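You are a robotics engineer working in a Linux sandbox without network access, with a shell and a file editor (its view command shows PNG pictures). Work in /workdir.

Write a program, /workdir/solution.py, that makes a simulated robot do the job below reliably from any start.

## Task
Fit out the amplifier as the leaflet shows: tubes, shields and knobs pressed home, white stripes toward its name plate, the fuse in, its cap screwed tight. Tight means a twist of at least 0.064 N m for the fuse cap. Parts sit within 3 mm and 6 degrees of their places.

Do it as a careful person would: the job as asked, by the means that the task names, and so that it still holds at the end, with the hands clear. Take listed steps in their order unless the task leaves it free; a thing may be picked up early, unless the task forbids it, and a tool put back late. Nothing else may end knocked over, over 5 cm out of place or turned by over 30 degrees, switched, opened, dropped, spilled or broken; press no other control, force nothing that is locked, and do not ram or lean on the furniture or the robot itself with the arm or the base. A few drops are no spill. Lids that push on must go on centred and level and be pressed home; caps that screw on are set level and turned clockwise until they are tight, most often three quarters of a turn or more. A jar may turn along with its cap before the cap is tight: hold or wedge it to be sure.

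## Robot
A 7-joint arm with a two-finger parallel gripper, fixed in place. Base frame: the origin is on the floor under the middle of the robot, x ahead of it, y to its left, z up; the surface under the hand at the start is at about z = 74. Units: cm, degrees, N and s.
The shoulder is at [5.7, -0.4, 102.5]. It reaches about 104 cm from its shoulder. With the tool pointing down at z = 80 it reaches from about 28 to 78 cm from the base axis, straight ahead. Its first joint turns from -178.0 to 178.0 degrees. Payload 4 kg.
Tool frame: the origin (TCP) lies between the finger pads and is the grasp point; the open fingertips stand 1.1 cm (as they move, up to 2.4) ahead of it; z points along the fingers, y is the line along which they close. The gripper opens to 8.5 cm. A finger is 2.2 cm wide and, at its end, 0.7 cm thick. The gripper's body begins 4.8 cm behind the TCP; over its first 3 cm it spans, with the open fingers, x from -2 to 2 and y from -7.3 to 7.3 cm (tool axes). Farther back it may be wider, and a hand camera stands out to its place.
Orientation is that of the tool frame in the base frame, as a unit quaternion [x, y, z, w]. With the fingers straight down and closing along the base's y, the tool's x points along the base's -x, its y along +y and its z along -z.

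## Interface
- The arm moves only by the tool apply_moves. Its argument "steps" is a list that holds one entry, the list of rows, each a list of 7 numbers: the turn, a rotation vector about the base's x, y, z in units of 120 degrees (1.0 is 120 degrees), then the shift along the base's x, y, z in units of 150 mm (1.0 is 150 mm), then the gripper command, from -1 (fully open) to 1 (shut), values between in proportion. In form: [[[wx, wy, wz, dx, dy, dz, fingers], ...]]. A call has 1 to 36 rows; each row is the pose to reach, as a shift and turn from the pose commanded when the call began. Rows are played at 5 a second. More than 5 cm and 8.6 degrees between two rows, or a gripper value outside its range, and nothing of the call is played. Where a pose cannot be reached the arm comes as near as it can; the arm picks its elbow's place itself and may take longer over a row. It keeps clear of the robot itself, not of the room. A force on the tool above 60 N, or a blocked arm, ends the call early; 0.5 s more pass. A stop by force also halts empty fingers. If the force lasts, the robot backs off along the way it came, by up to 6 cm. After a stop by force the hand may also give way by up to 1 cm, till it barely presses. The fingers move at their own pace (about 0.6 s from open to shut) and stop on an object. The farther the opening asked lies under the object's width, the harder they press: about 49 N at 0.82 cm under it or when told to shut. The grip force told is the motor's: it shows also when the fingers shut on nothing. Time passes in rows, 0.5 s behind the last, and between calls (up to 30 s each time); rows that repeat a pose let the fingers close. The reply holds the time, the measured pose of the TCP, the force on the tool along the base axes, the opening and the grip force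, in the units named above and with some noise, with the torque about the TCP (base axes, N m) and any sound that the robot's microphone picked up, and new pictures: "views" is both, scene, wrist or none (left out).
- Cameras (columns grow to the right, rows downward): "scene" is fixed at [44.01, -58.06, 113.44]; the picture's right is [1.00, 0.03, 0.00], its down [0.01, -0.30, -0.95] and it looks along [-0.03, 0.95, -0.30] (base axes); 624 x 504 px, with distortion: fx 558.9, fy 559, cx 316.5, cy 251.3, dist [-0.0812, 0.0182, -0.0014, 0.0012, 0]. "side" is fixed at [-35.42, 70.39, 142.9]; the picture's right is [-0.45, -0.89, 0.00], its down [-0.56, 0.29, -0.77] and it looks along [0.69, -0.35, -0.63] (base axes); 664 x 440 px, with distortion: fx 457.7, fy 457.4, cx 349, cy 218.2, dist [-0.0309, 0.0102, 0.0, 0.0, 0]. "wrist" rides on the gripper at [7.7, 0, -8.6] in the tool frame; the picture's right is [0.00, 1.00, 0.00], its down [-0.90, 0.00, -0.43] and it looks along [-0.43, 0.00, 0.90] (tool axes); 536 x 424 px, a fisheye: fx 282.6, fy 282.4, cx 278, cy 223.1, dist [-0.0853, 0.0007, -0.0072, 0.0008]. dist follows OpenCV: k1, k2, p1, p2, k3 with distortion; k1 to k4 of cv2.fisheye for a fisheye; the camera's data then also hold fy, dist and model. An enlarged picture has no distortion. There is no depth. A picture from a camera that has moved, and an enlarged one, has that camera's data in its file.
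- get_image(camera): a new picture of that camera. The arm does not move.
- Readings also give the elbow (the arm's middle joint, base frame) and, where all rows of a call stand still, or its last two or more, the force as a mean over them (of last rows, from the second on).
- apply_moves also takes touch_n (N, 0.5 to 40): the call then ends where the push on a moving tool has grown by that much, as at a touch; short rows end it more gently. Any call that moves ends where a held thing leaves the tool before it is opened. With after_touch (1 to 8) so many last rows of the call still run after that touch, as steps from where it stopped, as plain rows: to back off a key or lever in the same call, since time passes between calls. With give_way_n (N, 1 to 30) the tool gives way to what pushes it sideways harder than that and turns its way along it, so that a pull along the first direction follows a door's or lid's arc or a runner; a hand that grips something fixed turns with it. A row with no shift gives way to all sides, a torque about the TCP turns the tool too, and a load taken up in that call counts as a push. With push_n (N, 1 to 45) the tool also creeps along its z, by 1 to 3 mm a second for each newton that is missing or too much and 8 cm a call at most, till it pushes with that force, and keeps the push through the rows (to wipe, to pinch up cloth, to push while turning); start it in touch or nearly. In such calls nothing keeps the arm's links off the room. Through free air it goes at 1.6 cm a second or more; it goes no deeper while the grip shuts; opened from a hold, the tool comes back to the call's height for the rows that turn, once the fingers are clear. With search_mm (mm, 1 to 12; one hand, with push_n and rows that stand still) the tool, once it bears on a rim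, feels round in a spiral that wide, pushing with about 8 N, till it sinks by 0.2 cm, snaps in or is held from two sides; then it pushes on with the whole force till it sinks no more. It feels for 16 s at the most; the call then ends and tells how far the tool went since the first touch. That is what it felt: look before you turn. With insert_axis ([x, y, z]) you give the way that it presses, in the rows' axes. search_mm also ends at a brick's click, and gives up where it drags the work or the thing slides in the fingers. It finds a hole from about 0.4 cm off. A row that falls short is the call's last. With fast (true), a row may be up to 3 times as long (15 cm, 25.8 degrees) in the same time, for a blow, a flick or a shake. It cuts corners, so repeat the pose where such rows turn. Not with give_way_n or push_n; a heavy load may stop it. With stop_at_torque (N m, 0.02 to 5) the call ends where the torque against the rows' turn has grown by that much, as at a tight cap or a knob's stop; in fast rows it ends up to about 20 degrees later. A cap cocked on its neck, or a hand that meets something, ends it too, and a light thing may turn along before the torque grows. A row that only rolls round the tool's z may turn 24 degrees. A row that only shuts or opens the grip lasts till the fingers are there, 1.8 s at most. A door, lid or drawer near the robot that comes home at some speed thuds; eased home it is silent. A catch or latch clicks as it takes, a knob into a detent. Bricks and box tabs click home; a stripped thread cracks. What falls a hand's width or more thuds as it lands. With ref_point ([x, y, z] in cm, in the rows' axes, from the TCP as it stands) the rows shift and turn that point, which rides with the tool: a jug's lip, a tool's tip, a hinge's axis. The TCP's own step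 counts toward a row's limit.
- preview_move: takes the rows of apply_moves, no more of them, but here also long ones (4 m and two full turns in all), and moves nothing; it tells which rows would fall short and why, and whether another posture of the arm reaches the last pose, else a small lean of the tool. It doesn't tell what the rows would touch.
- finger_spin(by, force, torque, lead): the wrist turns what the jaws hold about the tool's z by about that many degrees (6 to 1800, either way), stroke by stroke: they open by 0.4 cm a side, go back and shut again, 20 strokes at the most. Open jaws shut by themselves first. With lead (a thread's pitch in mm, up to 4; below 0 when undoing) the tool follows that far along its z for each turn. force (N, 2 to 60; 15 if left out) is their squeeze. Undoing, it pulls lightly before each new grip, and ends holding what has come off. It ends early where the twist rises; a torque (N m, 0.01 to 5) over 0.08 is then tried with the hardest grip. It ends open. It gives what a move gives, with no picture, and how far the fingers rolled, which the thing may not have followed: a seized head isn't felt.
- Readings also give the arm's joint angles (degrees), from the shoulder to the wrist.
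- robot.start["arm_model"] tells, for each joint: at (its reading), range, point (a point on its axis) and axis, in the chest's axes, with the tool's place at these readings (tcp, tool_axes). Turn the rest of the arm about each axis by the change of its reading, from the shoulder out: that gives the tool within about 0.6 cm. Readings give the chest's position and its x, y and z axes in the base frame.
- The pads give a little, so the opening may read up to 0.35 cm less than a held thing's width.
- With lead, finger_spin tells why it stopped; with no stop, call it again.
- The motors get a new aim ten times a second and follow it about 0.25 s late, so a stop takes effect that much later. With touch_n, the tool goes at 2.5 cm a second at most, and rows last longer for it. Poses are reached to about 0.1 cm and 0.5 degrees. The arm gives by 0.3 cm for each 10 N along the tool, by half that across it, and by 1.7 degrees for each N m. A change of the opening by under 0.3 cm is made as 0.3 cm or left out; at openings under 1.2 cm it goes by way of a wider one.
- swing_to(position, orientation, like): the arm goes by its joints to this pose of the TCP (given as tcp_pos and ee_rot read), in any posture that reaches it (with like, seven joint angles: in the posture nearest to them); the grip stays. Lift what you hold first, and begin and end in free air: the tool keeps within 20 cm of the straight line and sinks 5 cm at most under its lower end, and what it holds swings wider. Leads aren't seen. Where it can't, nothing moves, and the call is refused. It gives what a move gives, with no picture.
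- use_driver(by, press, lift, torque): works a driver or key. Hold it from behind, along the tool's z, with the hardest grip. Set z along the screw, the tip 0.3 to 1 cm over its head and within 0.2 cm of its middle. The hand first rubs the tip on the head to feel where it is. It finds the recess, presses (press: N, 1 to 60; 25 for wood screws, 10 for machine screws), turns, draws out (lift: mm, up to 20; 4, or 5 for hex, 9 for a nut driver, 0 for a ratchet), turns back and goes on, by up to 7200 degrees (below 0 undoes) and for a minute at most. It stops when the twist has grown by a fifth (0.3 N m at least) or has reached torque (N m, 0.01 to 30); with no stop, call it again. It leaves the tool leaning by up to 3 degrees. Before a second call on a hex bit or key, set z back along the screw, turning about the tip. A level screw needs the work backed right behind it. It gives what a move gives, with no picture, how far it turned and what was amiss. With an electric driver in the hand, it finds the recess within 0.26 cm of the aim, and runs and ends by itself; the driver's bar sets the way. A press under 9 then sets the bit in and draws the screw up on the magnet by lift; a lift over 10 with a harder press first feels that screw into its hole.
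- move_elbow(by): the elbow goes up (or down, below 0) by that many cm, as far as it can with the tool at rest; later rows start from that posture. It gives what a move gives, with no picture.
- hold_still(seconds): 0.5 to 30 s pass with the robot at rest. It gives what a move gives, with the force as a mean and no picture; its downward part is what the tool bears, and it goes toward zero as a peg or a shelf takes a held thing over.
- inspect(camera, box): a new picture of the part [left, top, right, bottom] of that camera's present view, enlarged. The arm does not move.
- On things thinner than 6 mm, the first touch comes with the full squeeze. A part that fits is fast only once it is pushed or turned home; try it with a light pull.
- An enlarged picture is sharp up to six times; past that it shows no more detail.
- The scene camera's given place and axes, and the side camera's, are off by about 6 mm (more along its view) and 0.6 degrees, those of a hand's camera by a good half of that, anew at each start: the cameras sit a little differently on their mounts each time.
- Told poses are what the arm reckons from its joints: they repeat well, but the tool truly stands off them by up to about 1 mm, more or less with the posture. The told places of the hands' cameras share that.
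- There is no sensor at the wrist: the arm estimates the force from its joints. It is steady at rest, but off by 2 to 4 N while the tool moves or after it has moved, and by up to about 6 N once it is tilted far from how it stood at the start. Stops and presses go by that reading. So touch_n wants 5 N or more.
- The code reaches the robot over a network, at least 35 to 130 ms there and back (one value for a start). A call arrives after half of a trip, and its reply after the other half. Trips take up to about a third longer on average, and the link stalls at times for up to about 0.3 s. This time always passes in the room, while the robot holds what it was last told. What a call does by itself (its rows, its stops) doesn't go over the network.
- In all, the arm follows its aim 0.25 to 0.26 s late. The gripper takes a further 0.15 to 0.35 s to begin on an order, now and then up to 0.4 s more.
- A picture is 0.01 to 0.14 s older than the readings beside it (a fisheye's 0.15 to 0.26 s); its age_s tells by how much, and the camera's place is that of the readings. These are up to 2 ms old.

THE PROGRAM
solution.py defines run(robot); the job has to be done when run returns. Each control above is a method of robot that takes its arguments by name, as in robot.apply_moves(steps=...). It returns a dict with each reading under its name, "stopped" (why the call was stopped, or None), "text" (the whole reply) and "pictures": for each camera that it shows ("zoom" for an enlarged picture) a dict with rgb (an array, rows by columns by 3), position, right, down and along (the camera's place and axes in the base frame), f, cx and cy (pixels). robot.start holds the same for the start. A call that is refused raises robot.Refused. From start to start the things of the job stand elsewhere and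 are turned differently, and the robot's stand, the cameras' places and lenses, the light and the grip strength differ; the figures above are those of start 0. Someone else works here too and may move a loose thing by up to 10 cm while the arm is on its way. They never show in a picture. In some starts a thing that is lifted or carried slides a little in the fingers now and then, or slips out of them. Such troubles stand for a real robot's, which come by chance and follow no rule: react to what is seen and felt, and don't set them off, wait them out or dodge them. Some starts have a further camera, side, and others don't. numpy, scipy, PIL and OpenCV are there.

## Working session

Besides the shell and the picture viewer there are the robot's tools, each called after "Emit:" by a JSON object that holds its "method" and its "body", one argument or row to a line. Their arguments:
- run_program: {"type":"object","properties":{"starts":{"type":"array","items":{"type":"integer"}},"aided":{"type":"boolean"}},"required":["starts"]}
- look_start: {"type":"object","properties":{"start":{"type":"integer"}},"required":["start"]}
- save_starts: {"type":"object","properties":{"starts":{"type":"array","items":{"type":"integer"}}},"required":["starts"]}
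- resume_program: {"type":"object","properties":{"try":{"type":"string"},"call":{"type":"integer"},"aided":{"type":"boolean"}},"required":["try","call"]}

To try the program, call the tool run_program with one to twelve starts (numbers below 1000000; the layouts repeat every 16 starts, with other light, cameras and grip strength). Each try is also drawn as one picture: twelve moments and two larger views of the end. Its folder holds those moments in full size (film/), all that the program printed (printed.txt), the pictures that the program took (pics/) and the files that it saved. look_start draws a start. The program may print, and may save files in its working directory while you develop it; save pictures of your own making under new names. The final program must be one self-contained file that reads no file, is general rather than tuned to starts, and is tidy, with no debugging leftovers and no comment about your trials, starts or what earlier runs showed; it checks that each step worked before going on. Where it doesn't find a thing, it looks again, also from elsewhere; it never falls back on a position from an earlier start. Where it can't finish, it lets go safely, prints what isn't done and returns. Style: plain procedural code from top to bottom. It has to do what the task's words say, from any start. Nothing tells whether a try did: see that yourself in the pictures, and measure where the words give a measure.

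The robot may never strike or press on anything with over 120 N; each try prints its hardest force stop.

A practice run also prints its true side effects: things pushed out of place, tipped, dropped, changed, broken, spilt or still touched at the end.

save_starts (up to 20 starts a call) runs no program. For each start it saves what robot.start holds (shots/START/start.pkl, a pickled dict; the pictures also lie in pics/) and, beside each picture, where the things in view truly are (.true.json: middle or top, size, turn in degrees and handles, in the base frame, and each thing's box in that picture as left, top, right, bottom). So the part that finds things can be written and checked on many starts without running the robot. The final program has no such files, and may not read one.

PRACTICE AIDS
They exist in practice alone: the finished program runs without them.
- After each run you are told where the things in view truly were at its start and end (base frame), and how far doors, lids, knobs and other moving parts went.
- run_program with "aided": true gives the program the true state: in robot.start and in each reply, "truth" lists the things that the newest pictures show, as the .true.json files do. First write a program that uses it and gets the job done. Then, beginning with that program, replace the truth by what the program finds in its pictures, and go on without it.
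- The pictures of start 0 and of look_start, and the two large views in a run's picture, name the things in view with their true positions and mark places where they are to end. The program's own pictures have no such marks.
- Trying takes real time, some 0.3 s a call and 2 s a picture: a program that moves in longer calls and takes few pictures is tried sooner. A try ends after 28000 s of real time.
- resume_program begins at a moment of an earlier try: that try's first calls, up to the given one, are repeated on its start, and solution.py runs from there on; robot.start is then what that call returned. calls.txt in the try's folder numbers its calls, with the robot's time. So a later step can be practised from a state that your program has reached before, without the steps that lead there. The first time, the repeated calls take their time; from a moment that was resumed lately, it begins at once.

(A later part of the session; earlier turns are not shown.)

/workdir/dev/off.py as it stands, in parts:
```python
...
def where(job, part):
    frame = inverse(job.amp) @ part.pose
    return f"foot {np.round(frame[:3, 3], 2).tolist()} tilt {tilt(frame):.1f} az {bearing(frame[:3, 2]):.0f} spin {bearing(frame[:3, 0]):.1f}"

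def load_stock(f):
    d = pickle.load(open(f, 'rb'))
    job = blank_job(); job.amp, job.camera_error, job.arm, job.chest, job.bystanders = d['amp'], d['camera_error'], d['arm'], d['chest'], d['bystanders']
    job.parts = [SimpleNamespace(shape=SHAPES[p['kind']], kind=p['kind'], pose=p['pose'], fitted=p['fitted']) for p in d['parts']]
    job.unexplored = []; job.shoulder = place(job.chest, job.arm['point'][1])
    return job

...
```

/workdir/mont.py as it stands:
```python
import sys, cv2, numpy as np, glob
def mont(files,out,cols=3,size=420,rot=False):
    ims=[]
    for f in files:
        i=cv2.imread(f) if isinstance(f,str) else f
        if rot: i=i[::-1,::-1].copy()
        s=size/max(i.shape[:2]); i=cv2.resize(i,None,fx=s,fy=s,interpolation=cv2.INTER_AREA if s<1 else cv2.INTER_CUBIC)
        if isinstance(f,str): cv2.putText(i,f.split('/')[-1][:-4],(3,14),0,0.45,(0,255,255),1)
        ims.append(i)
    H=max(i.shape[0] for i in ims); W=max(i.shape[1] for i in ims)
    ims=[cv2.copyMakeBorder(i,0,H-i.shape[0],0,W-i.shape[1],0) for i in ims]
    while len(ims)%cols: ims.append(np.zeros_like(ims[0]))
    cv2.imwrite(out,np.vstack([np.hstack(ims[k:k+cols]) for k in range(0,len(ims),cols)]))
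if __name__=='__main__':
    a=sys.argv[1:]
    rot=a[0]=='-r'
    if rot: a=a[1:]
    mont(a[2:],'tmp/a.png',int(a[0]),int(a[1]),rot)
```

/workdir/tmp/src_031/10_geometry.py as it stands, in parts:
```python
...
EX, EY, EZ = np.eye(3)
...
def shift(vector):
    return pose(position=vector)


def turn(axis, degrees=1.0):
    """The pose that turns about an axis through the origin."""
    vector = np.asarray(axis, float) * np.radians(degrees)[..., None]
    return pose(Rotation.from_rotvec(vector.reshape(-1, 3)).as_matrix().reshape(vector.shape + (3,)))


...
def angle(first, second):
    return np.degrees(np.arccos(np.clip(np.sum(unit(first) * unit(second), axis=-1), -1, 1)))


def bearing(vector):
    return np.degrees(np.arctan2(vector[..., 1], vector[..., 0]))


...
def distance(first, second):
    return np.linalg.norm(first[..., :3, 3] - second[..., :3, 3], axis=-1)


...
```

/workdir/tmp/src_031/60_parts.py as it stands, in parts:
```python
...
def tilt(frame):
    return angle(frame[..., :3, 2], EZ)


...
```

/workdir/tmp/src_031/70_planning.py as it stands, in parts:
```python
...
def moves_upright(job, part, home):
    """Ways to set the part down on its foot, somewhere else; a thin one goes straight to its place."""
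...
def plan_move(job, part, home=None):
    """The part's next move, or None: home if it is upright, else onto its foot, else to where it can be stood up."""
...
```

Emit:
{"method": "run_program", "body": {
  "starts": [208,209,210,211,212,213,214,215,216,217],
  "aided": false
}}

```text
start 208: the program ran to its end; ended at 1668 s after 870 calls; force stops 0; side effects: none; picture: runs/031_start208/film.png
truly, at the start (base frame, cm): glass fuse middle [57.6, 4.6, 76.8], turned -45.0 degrees; rectifier tube middle [8.3, 66.1, 75.6], turned 136.0 degrees; black power tube middle [13.1, 49.1, 80.6], turned -45.0 degrees; black power tube middle [23.7, 59.8, 80.6], turned -45.0 degrees; small glass tube middle [18.0, 44.2, 78.7], turned -45.0 degrees; tube shield middle [46.6, 7.7, 76.6], turned -136.0 degrees; small glass tube middle [23.3, 49.5, 78.7], turned -45.0 degrees; tube shield middle [52.3, 1.5, 76.6], turned -40.0 degrees; small glass tube middle [28.6, 54.8, 78.7], turned -45.0 degrees; tube shield middle [68.3, 23.5, 76.6], turned 139.0 degrees; control knob middle [55.1, 17.1, 76.1], turned -36.0 degrees; control knob middle [70.4, 28.3, 74.9], turned 139.0 degrees; fuse cap middle [69.9, 6.9, 75.5], turned -49.0 degrees
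truly, at the end (base frame, cm): rectifier tube middle [40.9, 39.8, 84.5], turned -45.0 degrees; black power tube middle [44.6, 36.1, 85.4], turned -45.0 degrees; black power tube middle [48.3, 32.4, 85.4], turned -45.0 degrees; small glass tube middle [35.5, 34.8, 83.2], turned -135.0 degrees; tube shield middle [39.4, 30.9, 83.4], turned 166.0 degrees; small glass tube middle [39.4, 30.9, 83.2], turned -180.0 degrees; tube shield middle [35.5, 34.8, 83.4], turned 45.0 degrees; small glass tube middle [43.3, 27.1, 83.2], turned -180.0 degrees; tube shield middle [43.3, 27.1, 83.4], turned -104.0 degrees; control knob middle [40.6, 22.2, 81.4], turned -45.0 degrees; control knob middle [45.2, 17.6, 81.4], turned -44.0 degrees; fuse cap middle [28.3, 37.5, 82.3], turned -4.0 degrees; amplifier chassis middle [40.7, 32.2, 81.2], turned -45.0 degrees; amplifier board middle [40.7, 32.2, 75.3], turned -45.0 degrees
Setback: the shield does not show under the hand.
Setback: the shield is not where it was.
Setback: the shield slipped out of the fingers.
Setback: the shield slipped out of the fingers.
The amplifier is fitted out.

start 209: the program ran to its end; ended at 1466 s after 763 calls; force stops 0; side effects: none; picture: runs/031_start209/film.png
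truly, at the start (base frame, cm): glass fuse middle [47.0, 15.2, 76.8], turned -45.0 degrees; rectifier tube middle [0.6, 77.2, 75.6], turned -42.0 degrees; black power tube middle [2.5, 59.8, 80.6], turned -45.0 degrees; black power tube middle [13.1, 70.4, 80.6], turned -45.0 degrees; small glass tube middle [7.4, 54.8, 78.7], turned -45.0 degrees; tube shield middle [43.3, 23.0, 76.6], turned -180.0 degrees; small glass tube middle [12.7, 60.1, 78.7], turned -45.0 degrees; tube shield middle [51.3, 25.1, 76.6], turned 104.0 degrees; small glass tube middle [18.0, 65.4, 78.7], turned -45.0 degrees; tube shield middle [50.8, 44.5, 75.4], turned 140.0 degrees; control knob middle [42.6, 14.7, 76.1], turned 41.0 degrees; control knob middle [57.3, 31.1, 76.1], turned 139.0 degrees; fuse cap middle [46.7, 6.7, 75.7], turned -43.0 degrees; amplifier chassis middle [30.0, 42.8, 81.2], turned -45.0 degrees; amplifier board middle [30.0, 42.8, 75.3], turned -45.0 degrees
truly, at the end (base frame, cm): rectifier tube middle [30.3, 50.4, 84.5], turned -46.0 degrees; black power tube middle [37.6, 43.0, 85.4], turned -45.0 degrees; black power tube middle [33.9, 46.7, 85.4], turned -45.0 degrees; small glass tube middle [28.8, 41.5, 83.2], turned 1.0 degrees; tube shield middle [24.9, 45.4, 83.4], turned 59.0 degrees; small glass tube middle [24.9, 45.4, 83.2], turned -135.0 degrees; tube shield middle [32.7, 37.7, 83.4], turned 168.0 degrees; small glass tube middle [32.7, 37.7, 83.2], turned 0.0 degrees; tube shield middle [28.8, 41.5, 83.4], turned 75.0 degrees; control knob middle [29.9, 32.8, 81.4], turned -45.0 degrees; control knob middle [34.5, 28.2, 81.4], turned -45.0 degrees; fuse cap middle [17.7, 48.1, 82.3], turned 138.0 degrees; amplifier chassis middle [30.1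, 42.8, 81.2], turned -45.0 degrees; amplifier board middle [30.1, 42.8, 75.3], turned -45.0 degrees; amplifier leaflet middle [54.6, 60.8, 87.3], turned -45.0 degrees
Setback: the knob does not show under the hand.
Setback: the knob is not where it was.
The amplifier is fitted out.

start 210: the program ran to its end; ended at 1534 s after 811 calls; force stops 0; side effects: none; picture: runs/031_start210/film.png
truly, at the start (base frame, cm): glass fuse middle [47.0, 15.2, 76.8], turned -45.0 degrees; rectifier tube middle [2.5, 74.9, 75.6], turned -61.0 degrees; black power tube middle [-11.8, 66.3, 75.6], turned -30.0 degrees; black power tube middle [13.1, 70.4, 80.6], turned -45.0 degrees; small glass tube middle [7.4, 54.8, 78.7], turned -45.0 degrees; tube shield middle [42.0, 10.9, 76.6], turned 163.0 degrees; small glass tube middle [12.7, 60.1, 78.7], turned -45.0 degrees; tube shield middle [47.4, 25.5, 78.4], turned -45.0 degrees; small glass tube middle [18.0, 65.4, 78.7], turned -45.0 degrees; tube shield middle [53.2, 33.6, 76.6], turned -110.0 degrees; control knob middle [37.5, 16.1, 76.1], turned -93.0 degrees; control knob middle [56.3, 23.4, 76.1], turned -51.0 degrees; fuse cap middle [43.3, 21.2, 76.3], turned -135.0 degrees
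truly, at the end (base frame, cm): rectifier tube middle [30.3, 50.4, 84.5], turned -43.0 degrees; black power tube middle [37.6, 43.0, 85.4], turned -43.0 degrees; black power tube middle [33.9, 46.7, 85.4], turned -44.0 degrees; small glass tube middle [28.8, 41.5, 83.2], turned 0.0 degrees; tube shield middle [28.8, 41.5, 83.4], turned 179.0 degrees; small glass tube middle [24.9, 45.4, 83.2], turned -135.0 degrees; tube shield middle [24.9, 45.4, 83.4], turned -165.0 degrees; small glass tube middle [32.7, 37.7, 83.2], turned 0.0 degrees; tube shield middle [32.7, 37.7, 83.4], turned 104.0 degrees; control knob middle [29.9, 32.8, 81.4], turned -45.0 degrees; control knob middle [34.5, 28.2, 81.4], turned -45.0 degrees; fuse cap middle [17.7, 48.1, 82.3], turned 20.0 degrees; amplifier chassis middle [30.1, 42.8, 81.2], turned -45.0 degrees; amplifier board middle [30.1, 42.8, 75.3], turned -45.0 degrees
The amplifier is fitted out.

start 211: the program ran to its end; ended at 1694 s after 914 calls; force stops 0; side effects: none; picture: runs/031_start211/film.png
truly, at the start (base frame, cm): glass fuse middle [47.0, 15.2, 76.8], turned -45.0 degrees; rectifier tube middle [4.5, 75.1, 75.6], turned -114.0 degrees; black power tube middle [6.5, 48.5, 76.8], turned -120.0 degrees; black power tube middle [13.1, 70.4, 80.6], turned -45.0 degrees; small glass tube middle [7.4, 54.8, 78.7], turned -45.0 degrees; tube shield middle [26.0, 28.6, 76.6], turned 30.0 degrees; small glass tube middle [12.7, 60.1, 78.7], turned -45.0 degrees; tube shield middle [44.4, 10.4, 76.6], turned 136.0 degrees; small glass tube middle [18.0, 65.4, 78.7], turned -45.0 degrees; tube shield middle [54.5, 34.7, 76.6], turned 40.0 degrees; control knob middle [37.5, 15.6,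 76.1], turned -65.0 degrees; control knob middle [59.9, 37.6, 74.9], turned -120.0 degrees; fuse cap middle [30.5, 23.2, 76.3], turned -37.0 degrees; amplifier chassis middle [30.0, 42.8, 81.2], turned -45.0 degrees; amplifier board middle [30.0, 42.8, 75.3], turned -45.0 degrees
truly, at the end (base frame, cm): rectifier tube middle [30.3, 50.4, 84.5], turned -46.0 degrees; black power tube middle [37.6, 43.1, 85.4], turned -44.0 degrees; black power tube middle [33.9, 46.7, 85.4], turned -46.0 degrees; small glass tube middle [28.8, 41.6, 83.2], turned 0.0 degrees; tube shield middle [24.9, 45.4, 83.4], turned 78.0 degrees; small glass tube middle [24.9, 45.4, 83.2], turned -135.0 degrees; tube shield middle [32.7, 37.7, 83.4], turned 105.0 degrees; small glass tube middle [32.7, 37.7, 83.2], turned 0.0 degrees; tube shield middle [28.8, 41.6, 83.4], turned 78.0 degrees; control knob middle [29.9, 32.8, 81.4], turned -45.0 degrees; control knob middle [34.5, 28.2, 81.4], turned -45.0 degrees; fuse cap middle [17.7, 48.1, 82.3], turned 121.0 degrees; amplifier chassis middle [30.1, 42.8, 81.2], turned -45.0 degrees; amplifier board middle [30.1, 42.8, 75.3], turned -45.0 degrees
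Setback: the shield is not where it was.
The amplifier is fitted out.

start 212: the program ran to its end; ended at 2018 s after 1170 calls; force stops 0; side effects: none; picture: runs/031_start212/film.png
truly, at the start (base frame, cm): glass fuse middle [47.0, 15.2, 76.8], turned -45.0 degrees; rectifier tube middle [4.4, 76.5, 75.6], turned 121.0 degrees; black power tube middle [-9.5, 69.2, 75.6], turned 138.0 degrees; black power tube middle [13.1, 70.4, 80.6], turned -45.0 degrees; small glass tube middle [7.4, 54.8, 78.7], turned -45.0 degrees; tube shield middle [45.7, 22.7, 76.6], turned -44.0 degrees; small glass tube middle [12.7, 60.1, 78.7], turned -45.0 degrees; tube shield middle [36.8, 16.6, 76.6], turned 14.0 degrees; small glass tube middle [18.0, 65.4, 78.7], turned -45.0 degrees; tube shield middle [42.4, 58.0, 75.4], turned -108.0 degrees; control knob middle [28.8, 20.9, 75.1], turned 112.0 degrees; control knob middle [47.4, 47.5, 74.9], turned -157.0 degrees; fuse cap middle [53.4, 23.1, 76.3], turned 9.0 degrees; amplifier chassis middle [30.0, 42.8, 81.2], turned -45.0 degrees
truly, at the end (base frame, cm): rectifier tube middle [30.3, 50.4, 84.5], turned -44.0 degrees; black power tube middle [37.6, 43.1, 85.4], turned -45.0 degrees; black power tube middle [33.9, 46.7, 85.4], turned -45.0 degrees; small glass tube middle [28.8, 41.6, 83.2], turned 0.0 degrees; tube shield middle [28.8, 41.6, 83.4], turned 105.0 degrees; small glass tube middle [24.9, 45.5, 83.2], turned -135.0 degrees; tube shield middle [24.9, 45.5, 83.4], turned 89.0 degrees; small glass tube middle [32.7, 37.7, 83.2], turned 0.0 degrees; tube shield middle [32.7, 37.7, 83.4], turned -26.0 degrees; control knob middle [47.5, 21.6, 76.3], turned -120.0 degrees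; control knob middle [29.9, 32.8, 81.4], turned -45.0 degrees; fuse cap middle [17.7, 48.1, 82.3], turned 112.0 degrees; amplifier chassis middle [30.1, 42.8, 81.2], turned -45.0 degrees
Stopped: no knob could be found and fitted. Not fitted: knob.

start 213: the program ran to its end; ended at 1581 s after 816 calls; force stops 0; side effects: none; picture: runs/031_start213/film.png
truly, at the start (base frame, cm): glass fuse middle [44.0, -22.5, 76.8], turned -90.0 degrees; rectifier tube middle [58.2, 49.6, 75.6], turned 89.0 degrees; black power tube middle [37.8, 25.6, 76.8], turned -164.0 degrees; black power tube middle [59.0, 40.5, 80.6], turned -90.0 degrees; small glass tube middle [44.0, 33.5, 78.7], turned -90.0 degrees; tube shield middle [51.3, -16.5, 76.6], turned -54.0 degrees; small glass tube middle [51.5, 33.5, 78.7], turned -90.0 degrees; tube shield middle [38.3, -15.2, 76.6], turned 121.0 degrees; small glass tube middle [59.0, 33.5, 78.7], turned -90.0 degrees; tube shield middle [64.1, -12.3, 76.6], turned 21.0 degrees; control knob middle [42.0, -29.7, 75.1], turned -8.0 degrees; control knob middle [64.1, -22.0, 76.1], turned 10.0 degrees; fuse cap middle [39.5, -22.6, 76.3], turned -123.0 degrees; amplifier chassis middle [51.5, 9.0, 81.2], turned -90.0 degrees; amplifier board middle [51.5, 9.0, 75.3], turned -90.0 degrees
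truly, at the end (base frame, cm): rectifier tube middle [57.0, 14.2, 84.5], turned -89.0 degrees; black power tube middle [57.0, 3.8, 85.4], turned -91.0 degrees; black power tube middle [57.0, 9.0, 85.4], turned -91.0 degrees; small glass tube middle [49.7, 9.0, 83.2], turned -45.0 degrees; tube shield middle [49.7, 9.0, 83.4], turned 60.0 degrees; small glass tube middle [49.7, 14.5, 83.2], turned 180.0 degrees; tube shield middle [49.7, 14.5, 83.4], turned 0.0 degrees; small glass tube middle [49.7, 3.5, 83.2], turned 135.0 degrees; tube shield middle [49.7, 3.5, 83.4], turned -60.0 degrees; control knob middle [44.4, -4.5, 81.4], turned -90.0 degrees; control knob middle [44.3, 2.0, 81.4], turned -90.0 degrees; fuse cap middle [46.5, 21.5, 82.3], turned -4.0 degrees; amplifier chassis middle [51.5, 9.0, 81.2], turned -90.0 degrees; amplifier board middle [51.5, 9.0, 75.3], turned -90.0 degrees; amplifier leaflet middle [81.6, 7.5, 87.3], turned -97.0 degrees
Setback: the knob's stripe does not face the name plate.
The amplifier is fitted out.

start 214: the program ran to its end; ended at 1513 s after 782 calls; force stops 0; side effects: none; picture: runs/031_start214/film.png
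truly, at the start (base frame, cm): glass fuse middle [34.0, -32.5, 76.8], turned -90.0 degrees; rectifier tube middle [46.2, 44.6, 75.6], turned -93.0 degrees; black power tube middle [27.8, 19.4, 76.8], turned 88.0 degrees; black power tube middle [49.0, 30.5, 80.6], turned -90.0 degrees; small glass tube middle [34.0, 23.5, 78.7], turned -90.0 degrees; tube shield middle [30.8, -21.5, 76.6], turned 141.0 degrees; small glass tube middle [41.5, 23.5, 78.7], turned -90.0 degrees; tube shield middle [27.8, -34.2, 76.6], turned 132.0 degrees; small glass tube middle [49.0, 23.5, 78.7], turned -90.0 degrees; tube shield middle [58.4, -28.8, 75.4], turned -33.0 degrees; control knob middle [45.0, -36.6, 76.1], turned 127.0 degrees; control knob middle [57.0, -20.5, 74.9], turned -96.0 degrees; fuse cap middle [44.3, -21.0, 76.3], turned 15.0 degrees; amplifier chassis middle [41.5, -1.0, 81.2], turned -90.0 degrees
truly, at the end (base frame, cm): rectifier tube middle [47.0, 4.2, 84.5], turned -91.0 degrees; black power tube middle [47.0, -6.2, 85.4], turned -91.0 degrees; black power tube middle [47.0, -1.0, 85.4], turned -90.0 degrees; small glass tube middle [39.7, 4.5, 83.2], turned -180.0 degrees; tube shield middle [39.7, -1.0, 83.4], turned 36.0 degrees; small glass tube middle [39.7, -1.0, 83.2], turned 135.0 degrees; tube shield middle [39.7, 4.5, 83.4], turned 46.0 degrees; small glass tube middle [39.7, -6.5, 83.2], turned 135.0 degrees; tube shield middle [39.7, -6.5, 83.4], turned -110.0 degrees; control knob middle [34.3, -14.5, 81.4], turned -90.0 degrees; control knob middle [34.3, -8.0, 81.4], turned -90.0 degrees; fuse cap middle [36.5, 11.5, 82.3], turned 14.0 degrees; amplifier chassis middle [41.5, -1.0, 81.2], turned -90.0 degrees; amplifier board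 middle [41.5, -1.0, 75.3], turned -90.0 degrees
Setback: the fuse cap does not show under the hand.
Setback: the fuse cap is not where it was.
The amplifier is fitted out.

start 215: the program ran to its end; ended at 1639 s after 843 calls; force stops 0; side effects: none; picture: runs/031_start215/film.png
truly, at the start (base frame, cm): glass fuse middle [4.6, -57.6, 76.8], turned -135.0 degrees; rectifier tube middle [65.9, -19.3, 75.6], turned -159.0 degrees; black power tube middle [57.9, 4.3, 75.6], turned -123.0 degrees; black power tube middle [59.8, -23.7, 80.6], turned -135.0 degrees; small glass tube middle [44.2, -18.0, 78.7], turned -135.0 degrees; tube shield middle [13.6, -39.7, 76.6], turned -24.0 degrees; small glass tube middle [49.5, -23.3, 78.7], turned -135.0 degrees; tube shield middle [14.4, -54.4, 76.6], turned 102.0 degrees; small glass tube middle [54.8, -28.6, 78.7], turned -135.0 degrees; tube shield middle [33.4, -59.1, 76.6], turned 27.0 degrees; control knob middle [1.4, -53.2, 76.1], turned 38.0 degrees; control knob middle [22.4, -76.3, 74.9], turned -114.0 degrees; fuse cap middle [2.1, -46.1, 75.5], turned 139.0 degrees; amplifier chassis middle [32.2, -40.7, 81.2], turned -135.0 degrees
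truly, at the end (base frame, cm): rectifier tube middle [39.8, -40.9, 84.5], turned -135.0 degrees; black power tube middle [32.4, -48.3, 85.4], turned -134.0 degrees; black power tube middle [36.1, -44.6, 85.4], turned -133.0 degrees; small glass tube middle [34.8, -35.5, 83.2], turned 135.0 degrees; tube shield middle [34.8, -35.5, 83.4], turned -180.0 degrees; small glass tube middle [30.9, -39.4, 83.2], turned 90.0 degrees; tube shield middle [30.9, -39.4, 83.4], turned 166.0 degrees; small glass tube middle [27.0, -43.3, 83.2], turned 90.0 degrees; tube shield middle [27.0, -43.3, 83.4], turned 102.0 degrees; control knob middle [22.2, -40.6, 81.4], turned -135.0 degrees; control knob middle [17.6, -45.2, 81.4], turned -135.0 degrees; fuse cap middle [37.5, -28.3, 82.3], turned -102.0 degrees; amplifier chassis middle [32.2, -40.7, 81.2], turned -135.0 degrees; amplifier board middle [32.2, -40.7, 75.3], turned -135.0 degrees
Setback: the shield is not where it was.
Setback: the knob does not show under the hand.
Setback: the knob is not where it was.
The amplifier is fitted out.

start 216: the program ran to its end; ended at 1534 s after 806 calls; force stops 0; side effects: none; picture: runs/031_start216/film.png
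truly, at the start (base frame, cm): rectifier tube middle [5.3, 74.4, 75.6], turned 14.0 degrees; black power tube middle [-0.4, 53.8, 76.8], turned 37.0 degrees; black power tube middle [13.1, 70.4, 80.6], turned -45.0 degrees; small glass tube middle [7.4, 54.8, 78.7], turned -45.0 degrees; tube shield middle [33.9, 19.8, 76.6], turned -29.0 degrees; small glass tube middle [12.7, 60.1, 78.7], turned -45.0 degrees; tube shield middle [38.6, 17.8, 76.6], turned -137.0 degrees; small glass tube middle [18.0, 65.4, 78.7], turned -45.0 degrees; tube shield middle [41.0, 59.9, 75.4], turned 107.0 degrees; control knob middle [47.3, 10.4, 76.1], turned 60.0 degrees; control knob middle [58.2, 31.6, 76.1], turned -19.0 degrees; fuse cap middle [39.6, 8.2, 75.1], turned -140.0 degrees; amplifier chassis middle [30.0, 42.8, 81.2], turned -45.0 degrees; amplifier board middle [30.0, 42.8, 75.3], turned -45.0 degrees
truly, at the end (base frame, cm): rectifier tube middle [30.3, 50.4, 84.5], turned -45.0 degrees; black power tube middle [37.6, 43.0, 85.4], turned -45.0 degrees; black power tube middle [33.9, 46.7, 85.4], turned -46.0 degrees; small glass tube middle [28.8, 41.6, 83.2], turned 0.0 degrees; tube shield middle [28.8, 41.6, 83.4], turned -166.0 degrees; small glass tube middle [24.9, 45.4, 83.2], turned -135.0 degrees; tube shield middle [24.9, 45.4, 83.4], turned -135.0 degrees; small glass tube middle [32.7, 37.7, 83.2], turned 0.0 degrees; tube shield middle [32.7, 37.7, 83.4], turned -179.0 degrees; control knob middle [29.9, 32.8, 81.4], turned -45.0 degrees; control knob middle [34.5, 28.2, 81.4], turned -45.0 degrees; fuse cap middle [17.7, 48.1, 82.3], turned -51.0 degrees; amplifier chassis middle [30.1, 42.8, 81.2], turned -45.0 degrees; amplifier board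 middle [30.1, 42.8, 75.3], turned -45.0 degrees
The amplifier is fitted out.

start 217: the program ran to its end; ended at 1453 s after 778 calls; force stops 0; side effects: none; picture: runs/031_start217/film.png
truly, at the start (base frame, cm): glass fuse middle [39.0, -32.5, 76.8], turned -90.0 degrees; rectifier tube middle [53.1, 38.2, 75.6], turned -86.0 degrees; black power tube middle [33.6, 24.7, 76.8], turned -177.0 degrees; black power tube middle [54.0, 30.5, 80.6], turned -90.0 degrees; small glass tube middle [39.0, 23.5, 78.7], turned -90.0 degrees; tube shield middle [33.0, 3.8, 76.6], turned -17.0 degrees; small glass tube middle [46.5, 23.5, 78.7], turned -90.0 degrees; tube shield middle [36.9, -22.4, 76.6], turned -168.0 degrees; small glass tube middle [54.0, 23.5, 78.7], turned -90.0 degrees; tube shield middle [64.5, -10.1, 75.4], turned -126.0 degrees; control knob middle [43.8, -31.5, 76.1], turned -134.0 degrees; control knob middle [54.1, -28.8, 76.1], turned 104.0 degrees; fuse cap middle [29.7, -30.9, 75.5], turned 178.0 degrees; amplifier chassis middle [46.5, -1.0, 81.2], turned -90.0 degrees; amplifier board middle [46.5, -1.0, 75.3], turned -90.0 degrees
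truly, at the end (base frame, cm): glass fuse middle [41.5, 11.4, 81.8], turned 165.0 degrees; rectifier tube middle [52.0, 4.2, 84.5], turned -90.0 degrees; black power tube middle [52.0, -6.2, 85.4], turned -89.0 degrees; black power tube middle [52.0, -1.0, 85.4], turned -88.0 degrees; small glass tube middle [44.7, 4.5, 83.2], turned -179.0 degrees; tube shield middle [44.7, 4.5, 83.4], turned -78.0 degrees; small glass tube middle [44.7, -1.0, 83.2], turned 135.0 degrees; tube shield middle [44.7, -1.0, 83.4], turned 91.0 degrees; small glass tube middle [44.7, -6.5, 83.2], turned 135.0 degrees; tube shield middle [44.7, -6.5, 83.4], turned -4.0 degrees; control knob middle [39.3, -8.0, 81.4], turned -90.0 degrees; control knob middle [39.3, -14.5, 81.4], turned -90.0 degrees; fuse cap middle [41.5, 11.5, 82.3], turned 65.0 degrees; amplifier chassis middle [46.5, -1.0, 81.2], turned -90.0 degrees; amplifier board middle [46.5, -1.0, 75.3], turned -90.0 degrees
The amplifier is fitted out.
```

View /workdir/runs/031_start212/film.png

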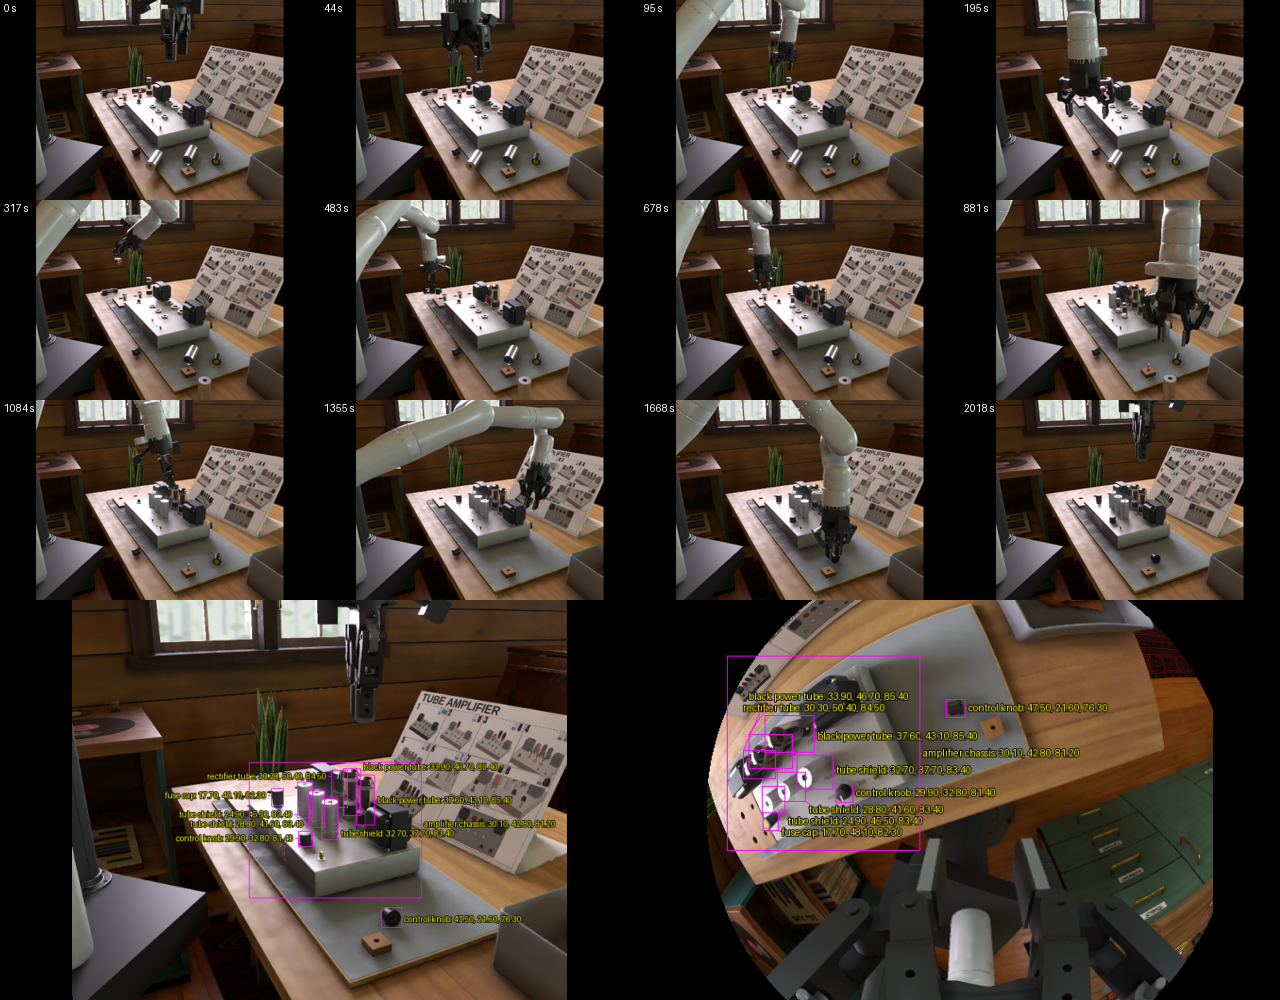

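```bash
cd /workdir; cat runs/031_start212/printed.txt; ls runs/031_start212; tail -30 runs/031_start212/calls.txt | cut -c1-200; cat dev/pics.py
```

```text
Stopped: no knob could be found and fitted. Not fitted: knob.
calls.txt
film
film.png
pics
printed.txt
solution.py
1133 1975.4 s apply_moves
1134 1976.6 s hold_still
1135 1976.6 s inspect
1136 1980.3 s swing_to
1137 1981.1 s apply_moves
1138 1982.2 s hold_still
1139 1982.3 s inspect
1140 1986.5 s apply_moves
1141 1987.6 s apply_moves
1142 1991.3 s swing_to
1143 1992.3 s apply_moves
1144 1993.5 s hold_still
1145 1993.5 s inspect
1146 1995.5 s apply_moves
1147 1996.7 s hold_still
1148 1997.8 s apply_moves
1149 1999.0 s hold_still
1150 2000.0 s apply_moves
1151 2001.2 s hold_still
1152 2001.2 s inspect
1153 2002.4 s apply_moves
1154 2003.6 s hold_still
1155 2003.7 s inspect
1156 2005.1 s apply_moves
1157 2007.2 s apply_moves
1158 2008.3 s apply_moves
1159 2009.5 s apply_moves
1160 2010.9 s apply_moves
1161 2012.3 s apply_moves
1162 2017.8 s swing_to
"""python3 dev/pics.py RUN t0 t1 [cols size]: enlarged pictures of a run between two times -> tmp/a.png"""
import sys, glob, cv2, numpy as np
run='/workdir/runs/'+sys.argv[1]; t0,t1=map(float,sys.argv[2:4]); cols,size=map(int,sys.argv[4:6]) if len(sys.argv)>4 else (4,380)
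times=[float(l.split()[1]) for l in open(run+'/calls.txt') if l.split()[3]=='inspect']
fs=sorted(glob.glob(f'{run}/pics/*zoom.png'), key=lambda f: int(f.split('/')[-1].split('_')[0]))
ims=[]
for f,t in zip(fs,times):
    if t0<=t<=t1:
        im=cv2.resize(cv2.imread(f),(size,size)); cv2.putText(im,str(t),(3,18),0,0.6,(0,255,0),2); ims.append(im)
ims+=[np.zeros_like(ims[0])]*(-len(ims)%cols)
cv2.imwrite('/workdir/tmp/a.png',np.vstack([np.hstack(ims[i:i+cols]) for i in range(0,len(ims),cols)]))
```

```bash
cd /workdir && python3 dev/pics.py 031_start212 1385 1660 8 200
```

```text
(no output)
```

View /workdir/tmp/a.png

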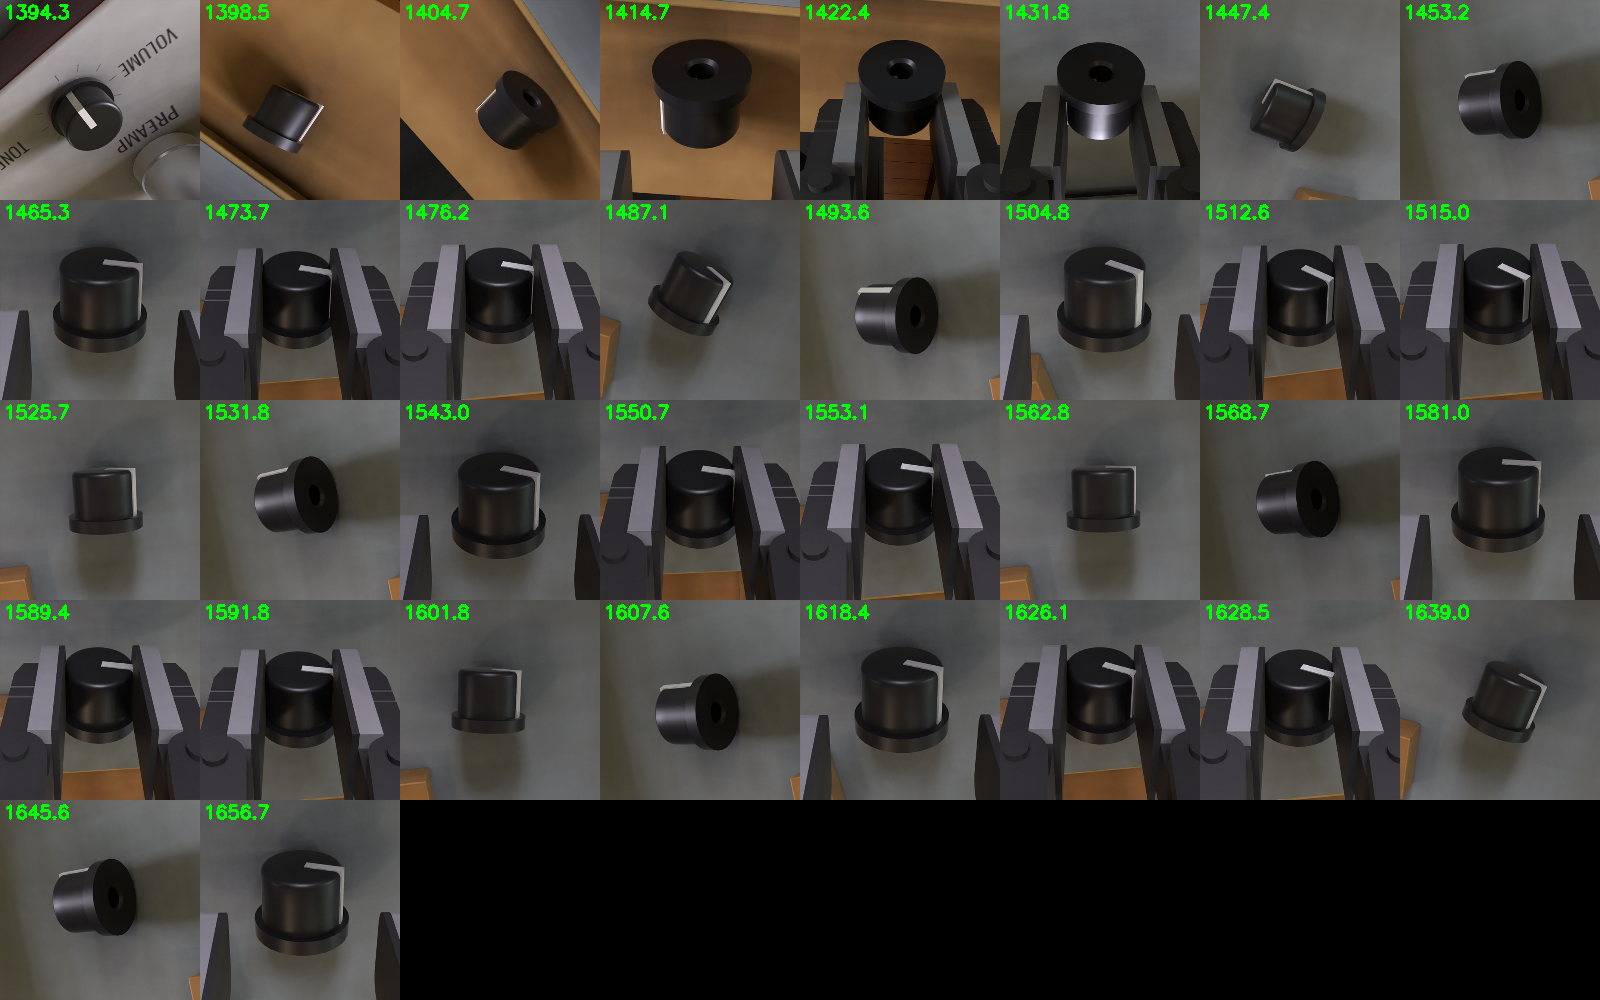

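```bash
cd /workdir && ls runs/028_start116/state_*.pkl | tail -4; awk '/===== knob/{p=1} p' runs/028_start116/log.txt | grep -E "=====|move:|foot \[.*az|TROUBLE" | cut -c1-150; cat > tmp/f3.py <<'E'
exec(open('/workdir/dev/off.py').read())
f = sorted(glob.glob('runs/028_start116/state_*.pkl'))[-1]
job = load_stock(f)
part = [p for p in job.parts if p.kind=='knob' and not p.fitted][0]
home = job.amp @ shift([13.5,-7.2, part.shape.seat])
for az in (-30, 150):
  for t in (90, 97, 100, 103):
    part.pose = shift([47.5,21.6,76.34]) @ turn(EZ, az) @ turn(EY, t) @ shift(-part.shape.length/2*EZ)
    up = moves_upright(job, part, home)
    m = plan_move(job, part, home)
    print(az, t, where(job, part), 'up', [(round(u.cost,1), round(angle(u.grasp[:3,2],-EZ))) for u in up], '->', m and (round(m.cost,1), round(tilt(m.goal)), round(distance(m.goal, part.pose),1), round(bearing(m.goal[:3,2]))))
E
python3 tmp/f3.py
```

```text
runs/028_start116/state_1567.9.pkl
runs/028_start116/state_1608.1.pkl
runs/028_start116/state_1662.3.pkl
runs/028_start116/state_1715.9.pkl
1417.4 ===== knob (7.0, -7.2, 81.75)
1436.0 foot [8.89, 15.62, 74.01] tilt 0.0 az 0 spin -112.2
1436.0 move: pitch 16 cost 17.2 open 0.55 to [ 7.  -7.2 80.5] tilt 0
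1477.2 check 0.71 [ 0.    0.03 -0.01] 0.1 foot [7.0, -7.17, 80.48] tilt 0.0 az 0 spin 0.4
1477.2 ===== knob (13.5, -7.2, 81.75)
1487.9 foot [14.56, -15.41, 75.31] tilt 98.6 az -84 spin 164.5
1487.9 move: pitch 105 cost 6.9 open 1.1 to [28.4 -1.6 76.4] tilt 90
1534.6 foot [28.16, -1.78, 76.55] tilt 100.4 az 171 spin 61.2
1534.6 move: pitch 90 cost 6.2 open 1.1 to [28.4 -1.6 76.4] tilt 90
1580.6 foot [28.16, -1.74, 76.55] tilt 99.9 az 170 spin -98.6
1580.6 move: pitch 90 cost 6.2 open 1.1 to [28.4 -1.6 76.4] tilt 90
1620.5 foot [28.24, -1.18, 76.58] tilt 99.6 az 177 spin -91.6
1620.5 move: pitch 90 cost 6.1 open 1.1 to [28.2 -1.1 76.4] tilt 90
1674.1 foot [28.35, -1.17, 76.57] tilt 100.2 az -33 spin 57.6
1674.1 move: pitch 70 cost 12.1 open 1.1 to [ 33.5 -10.5  75.2] tilt 0
1727.5 foot [33.53, -10.46, 75.26] tilt 0.0 az 0 spin 151.5
1727.5 move: pitch 0 cost 3.9 open 1.1 to [13.5 -7.2 80.5] tilt 0
1775.9 check 0.69 [-0.01  0.03 -0.01] 0.2 foot [13.5, -7.18, 80.5] tilt 0.0 az 0 spin -0.3
-30 90 foot [26.41, -2.85, 76.32] tilt 90.0 az 15 spin 15.1 up [(np.float64(11.3), 70), (np.float64(11.5), 63), (np.float64(11.7), 63), (np.float64(11.9), 63), (np.float64(12.7), 63), (np.float64(12.8), 70), (np.float64(13.1), 63), (np.float64(13.2), 63), (np.float64(13.4), 63), (np.float64(14.2), 63)] -> (np.float64(11.3), 0, np.float64(7.2), 0)
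-30 97 foot [26.42, -2.85, 76.44] tilt 97.0 az 15 spin -164.9 up [(np.float64(12.2), 70), (np.float64(13.0), 63), (np.float64(13.2), 63), (np.float64(13.4), 63), (np.float64(13.7), 70), (np.float64(14.2), 63), (np.float64(14.6), 63), (np.float64(14.7), 63), (np.float64(14.9), 63), (np.float64(15.7), 63), (np.float64(17.2), 70), (np.float64(17.9), 70), (np.float64(18.2), 63), (np.float64(18.4), 63), (np.float64(19.2), 63)] -> (np.float64(12.2), 0, np.float64(7.2), 0)
-30 100 foot [26.42, -2.85, 76.48] tilt 100.0 az 15 spin -164.9 up [(np.float64(12.9), 70), (np.float64(14.4), 70), (np.float64(17.9), 70), (np.float64(18.9), 70)] -> (np.float64(12.9), 0, np.float64(7.2), 0)
-30 103 foot [26.43, -2.85, 76.53] tilt 103.0 az 15 spin -164.9 up [] -> (np.float64(6.5), 90, np.float64(0.4), -73)
150 90 foot [28.18, -2.38, 76.32] tilt 90.0 az -165 spin -164.9 up [(np.float64(11.7), 70), (np.float64(13.2), 70)] -> (np.float64(11.7), 0, np.float64(9.8), 0)
150 97 foot [28.17, -2.38, 76.44] tilt 97.0 az -165 spin 15.1 up [] -> (np.float64(6.1), 90, np.float64(0.8), 128)
150 100 foot [28.16, -2.38, 76.48] tilt 100.0 az -165 spin 15.1 up [] -> (np.float64(6.3), 90, np.float64(0.8), 128)
150 103 foot [28.15, -2.38, 76.53] tilt 103.0 az -165 spin 15.1 up [] -> (np.float64(6.5), 90, np.float64(0.8), 128)
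```

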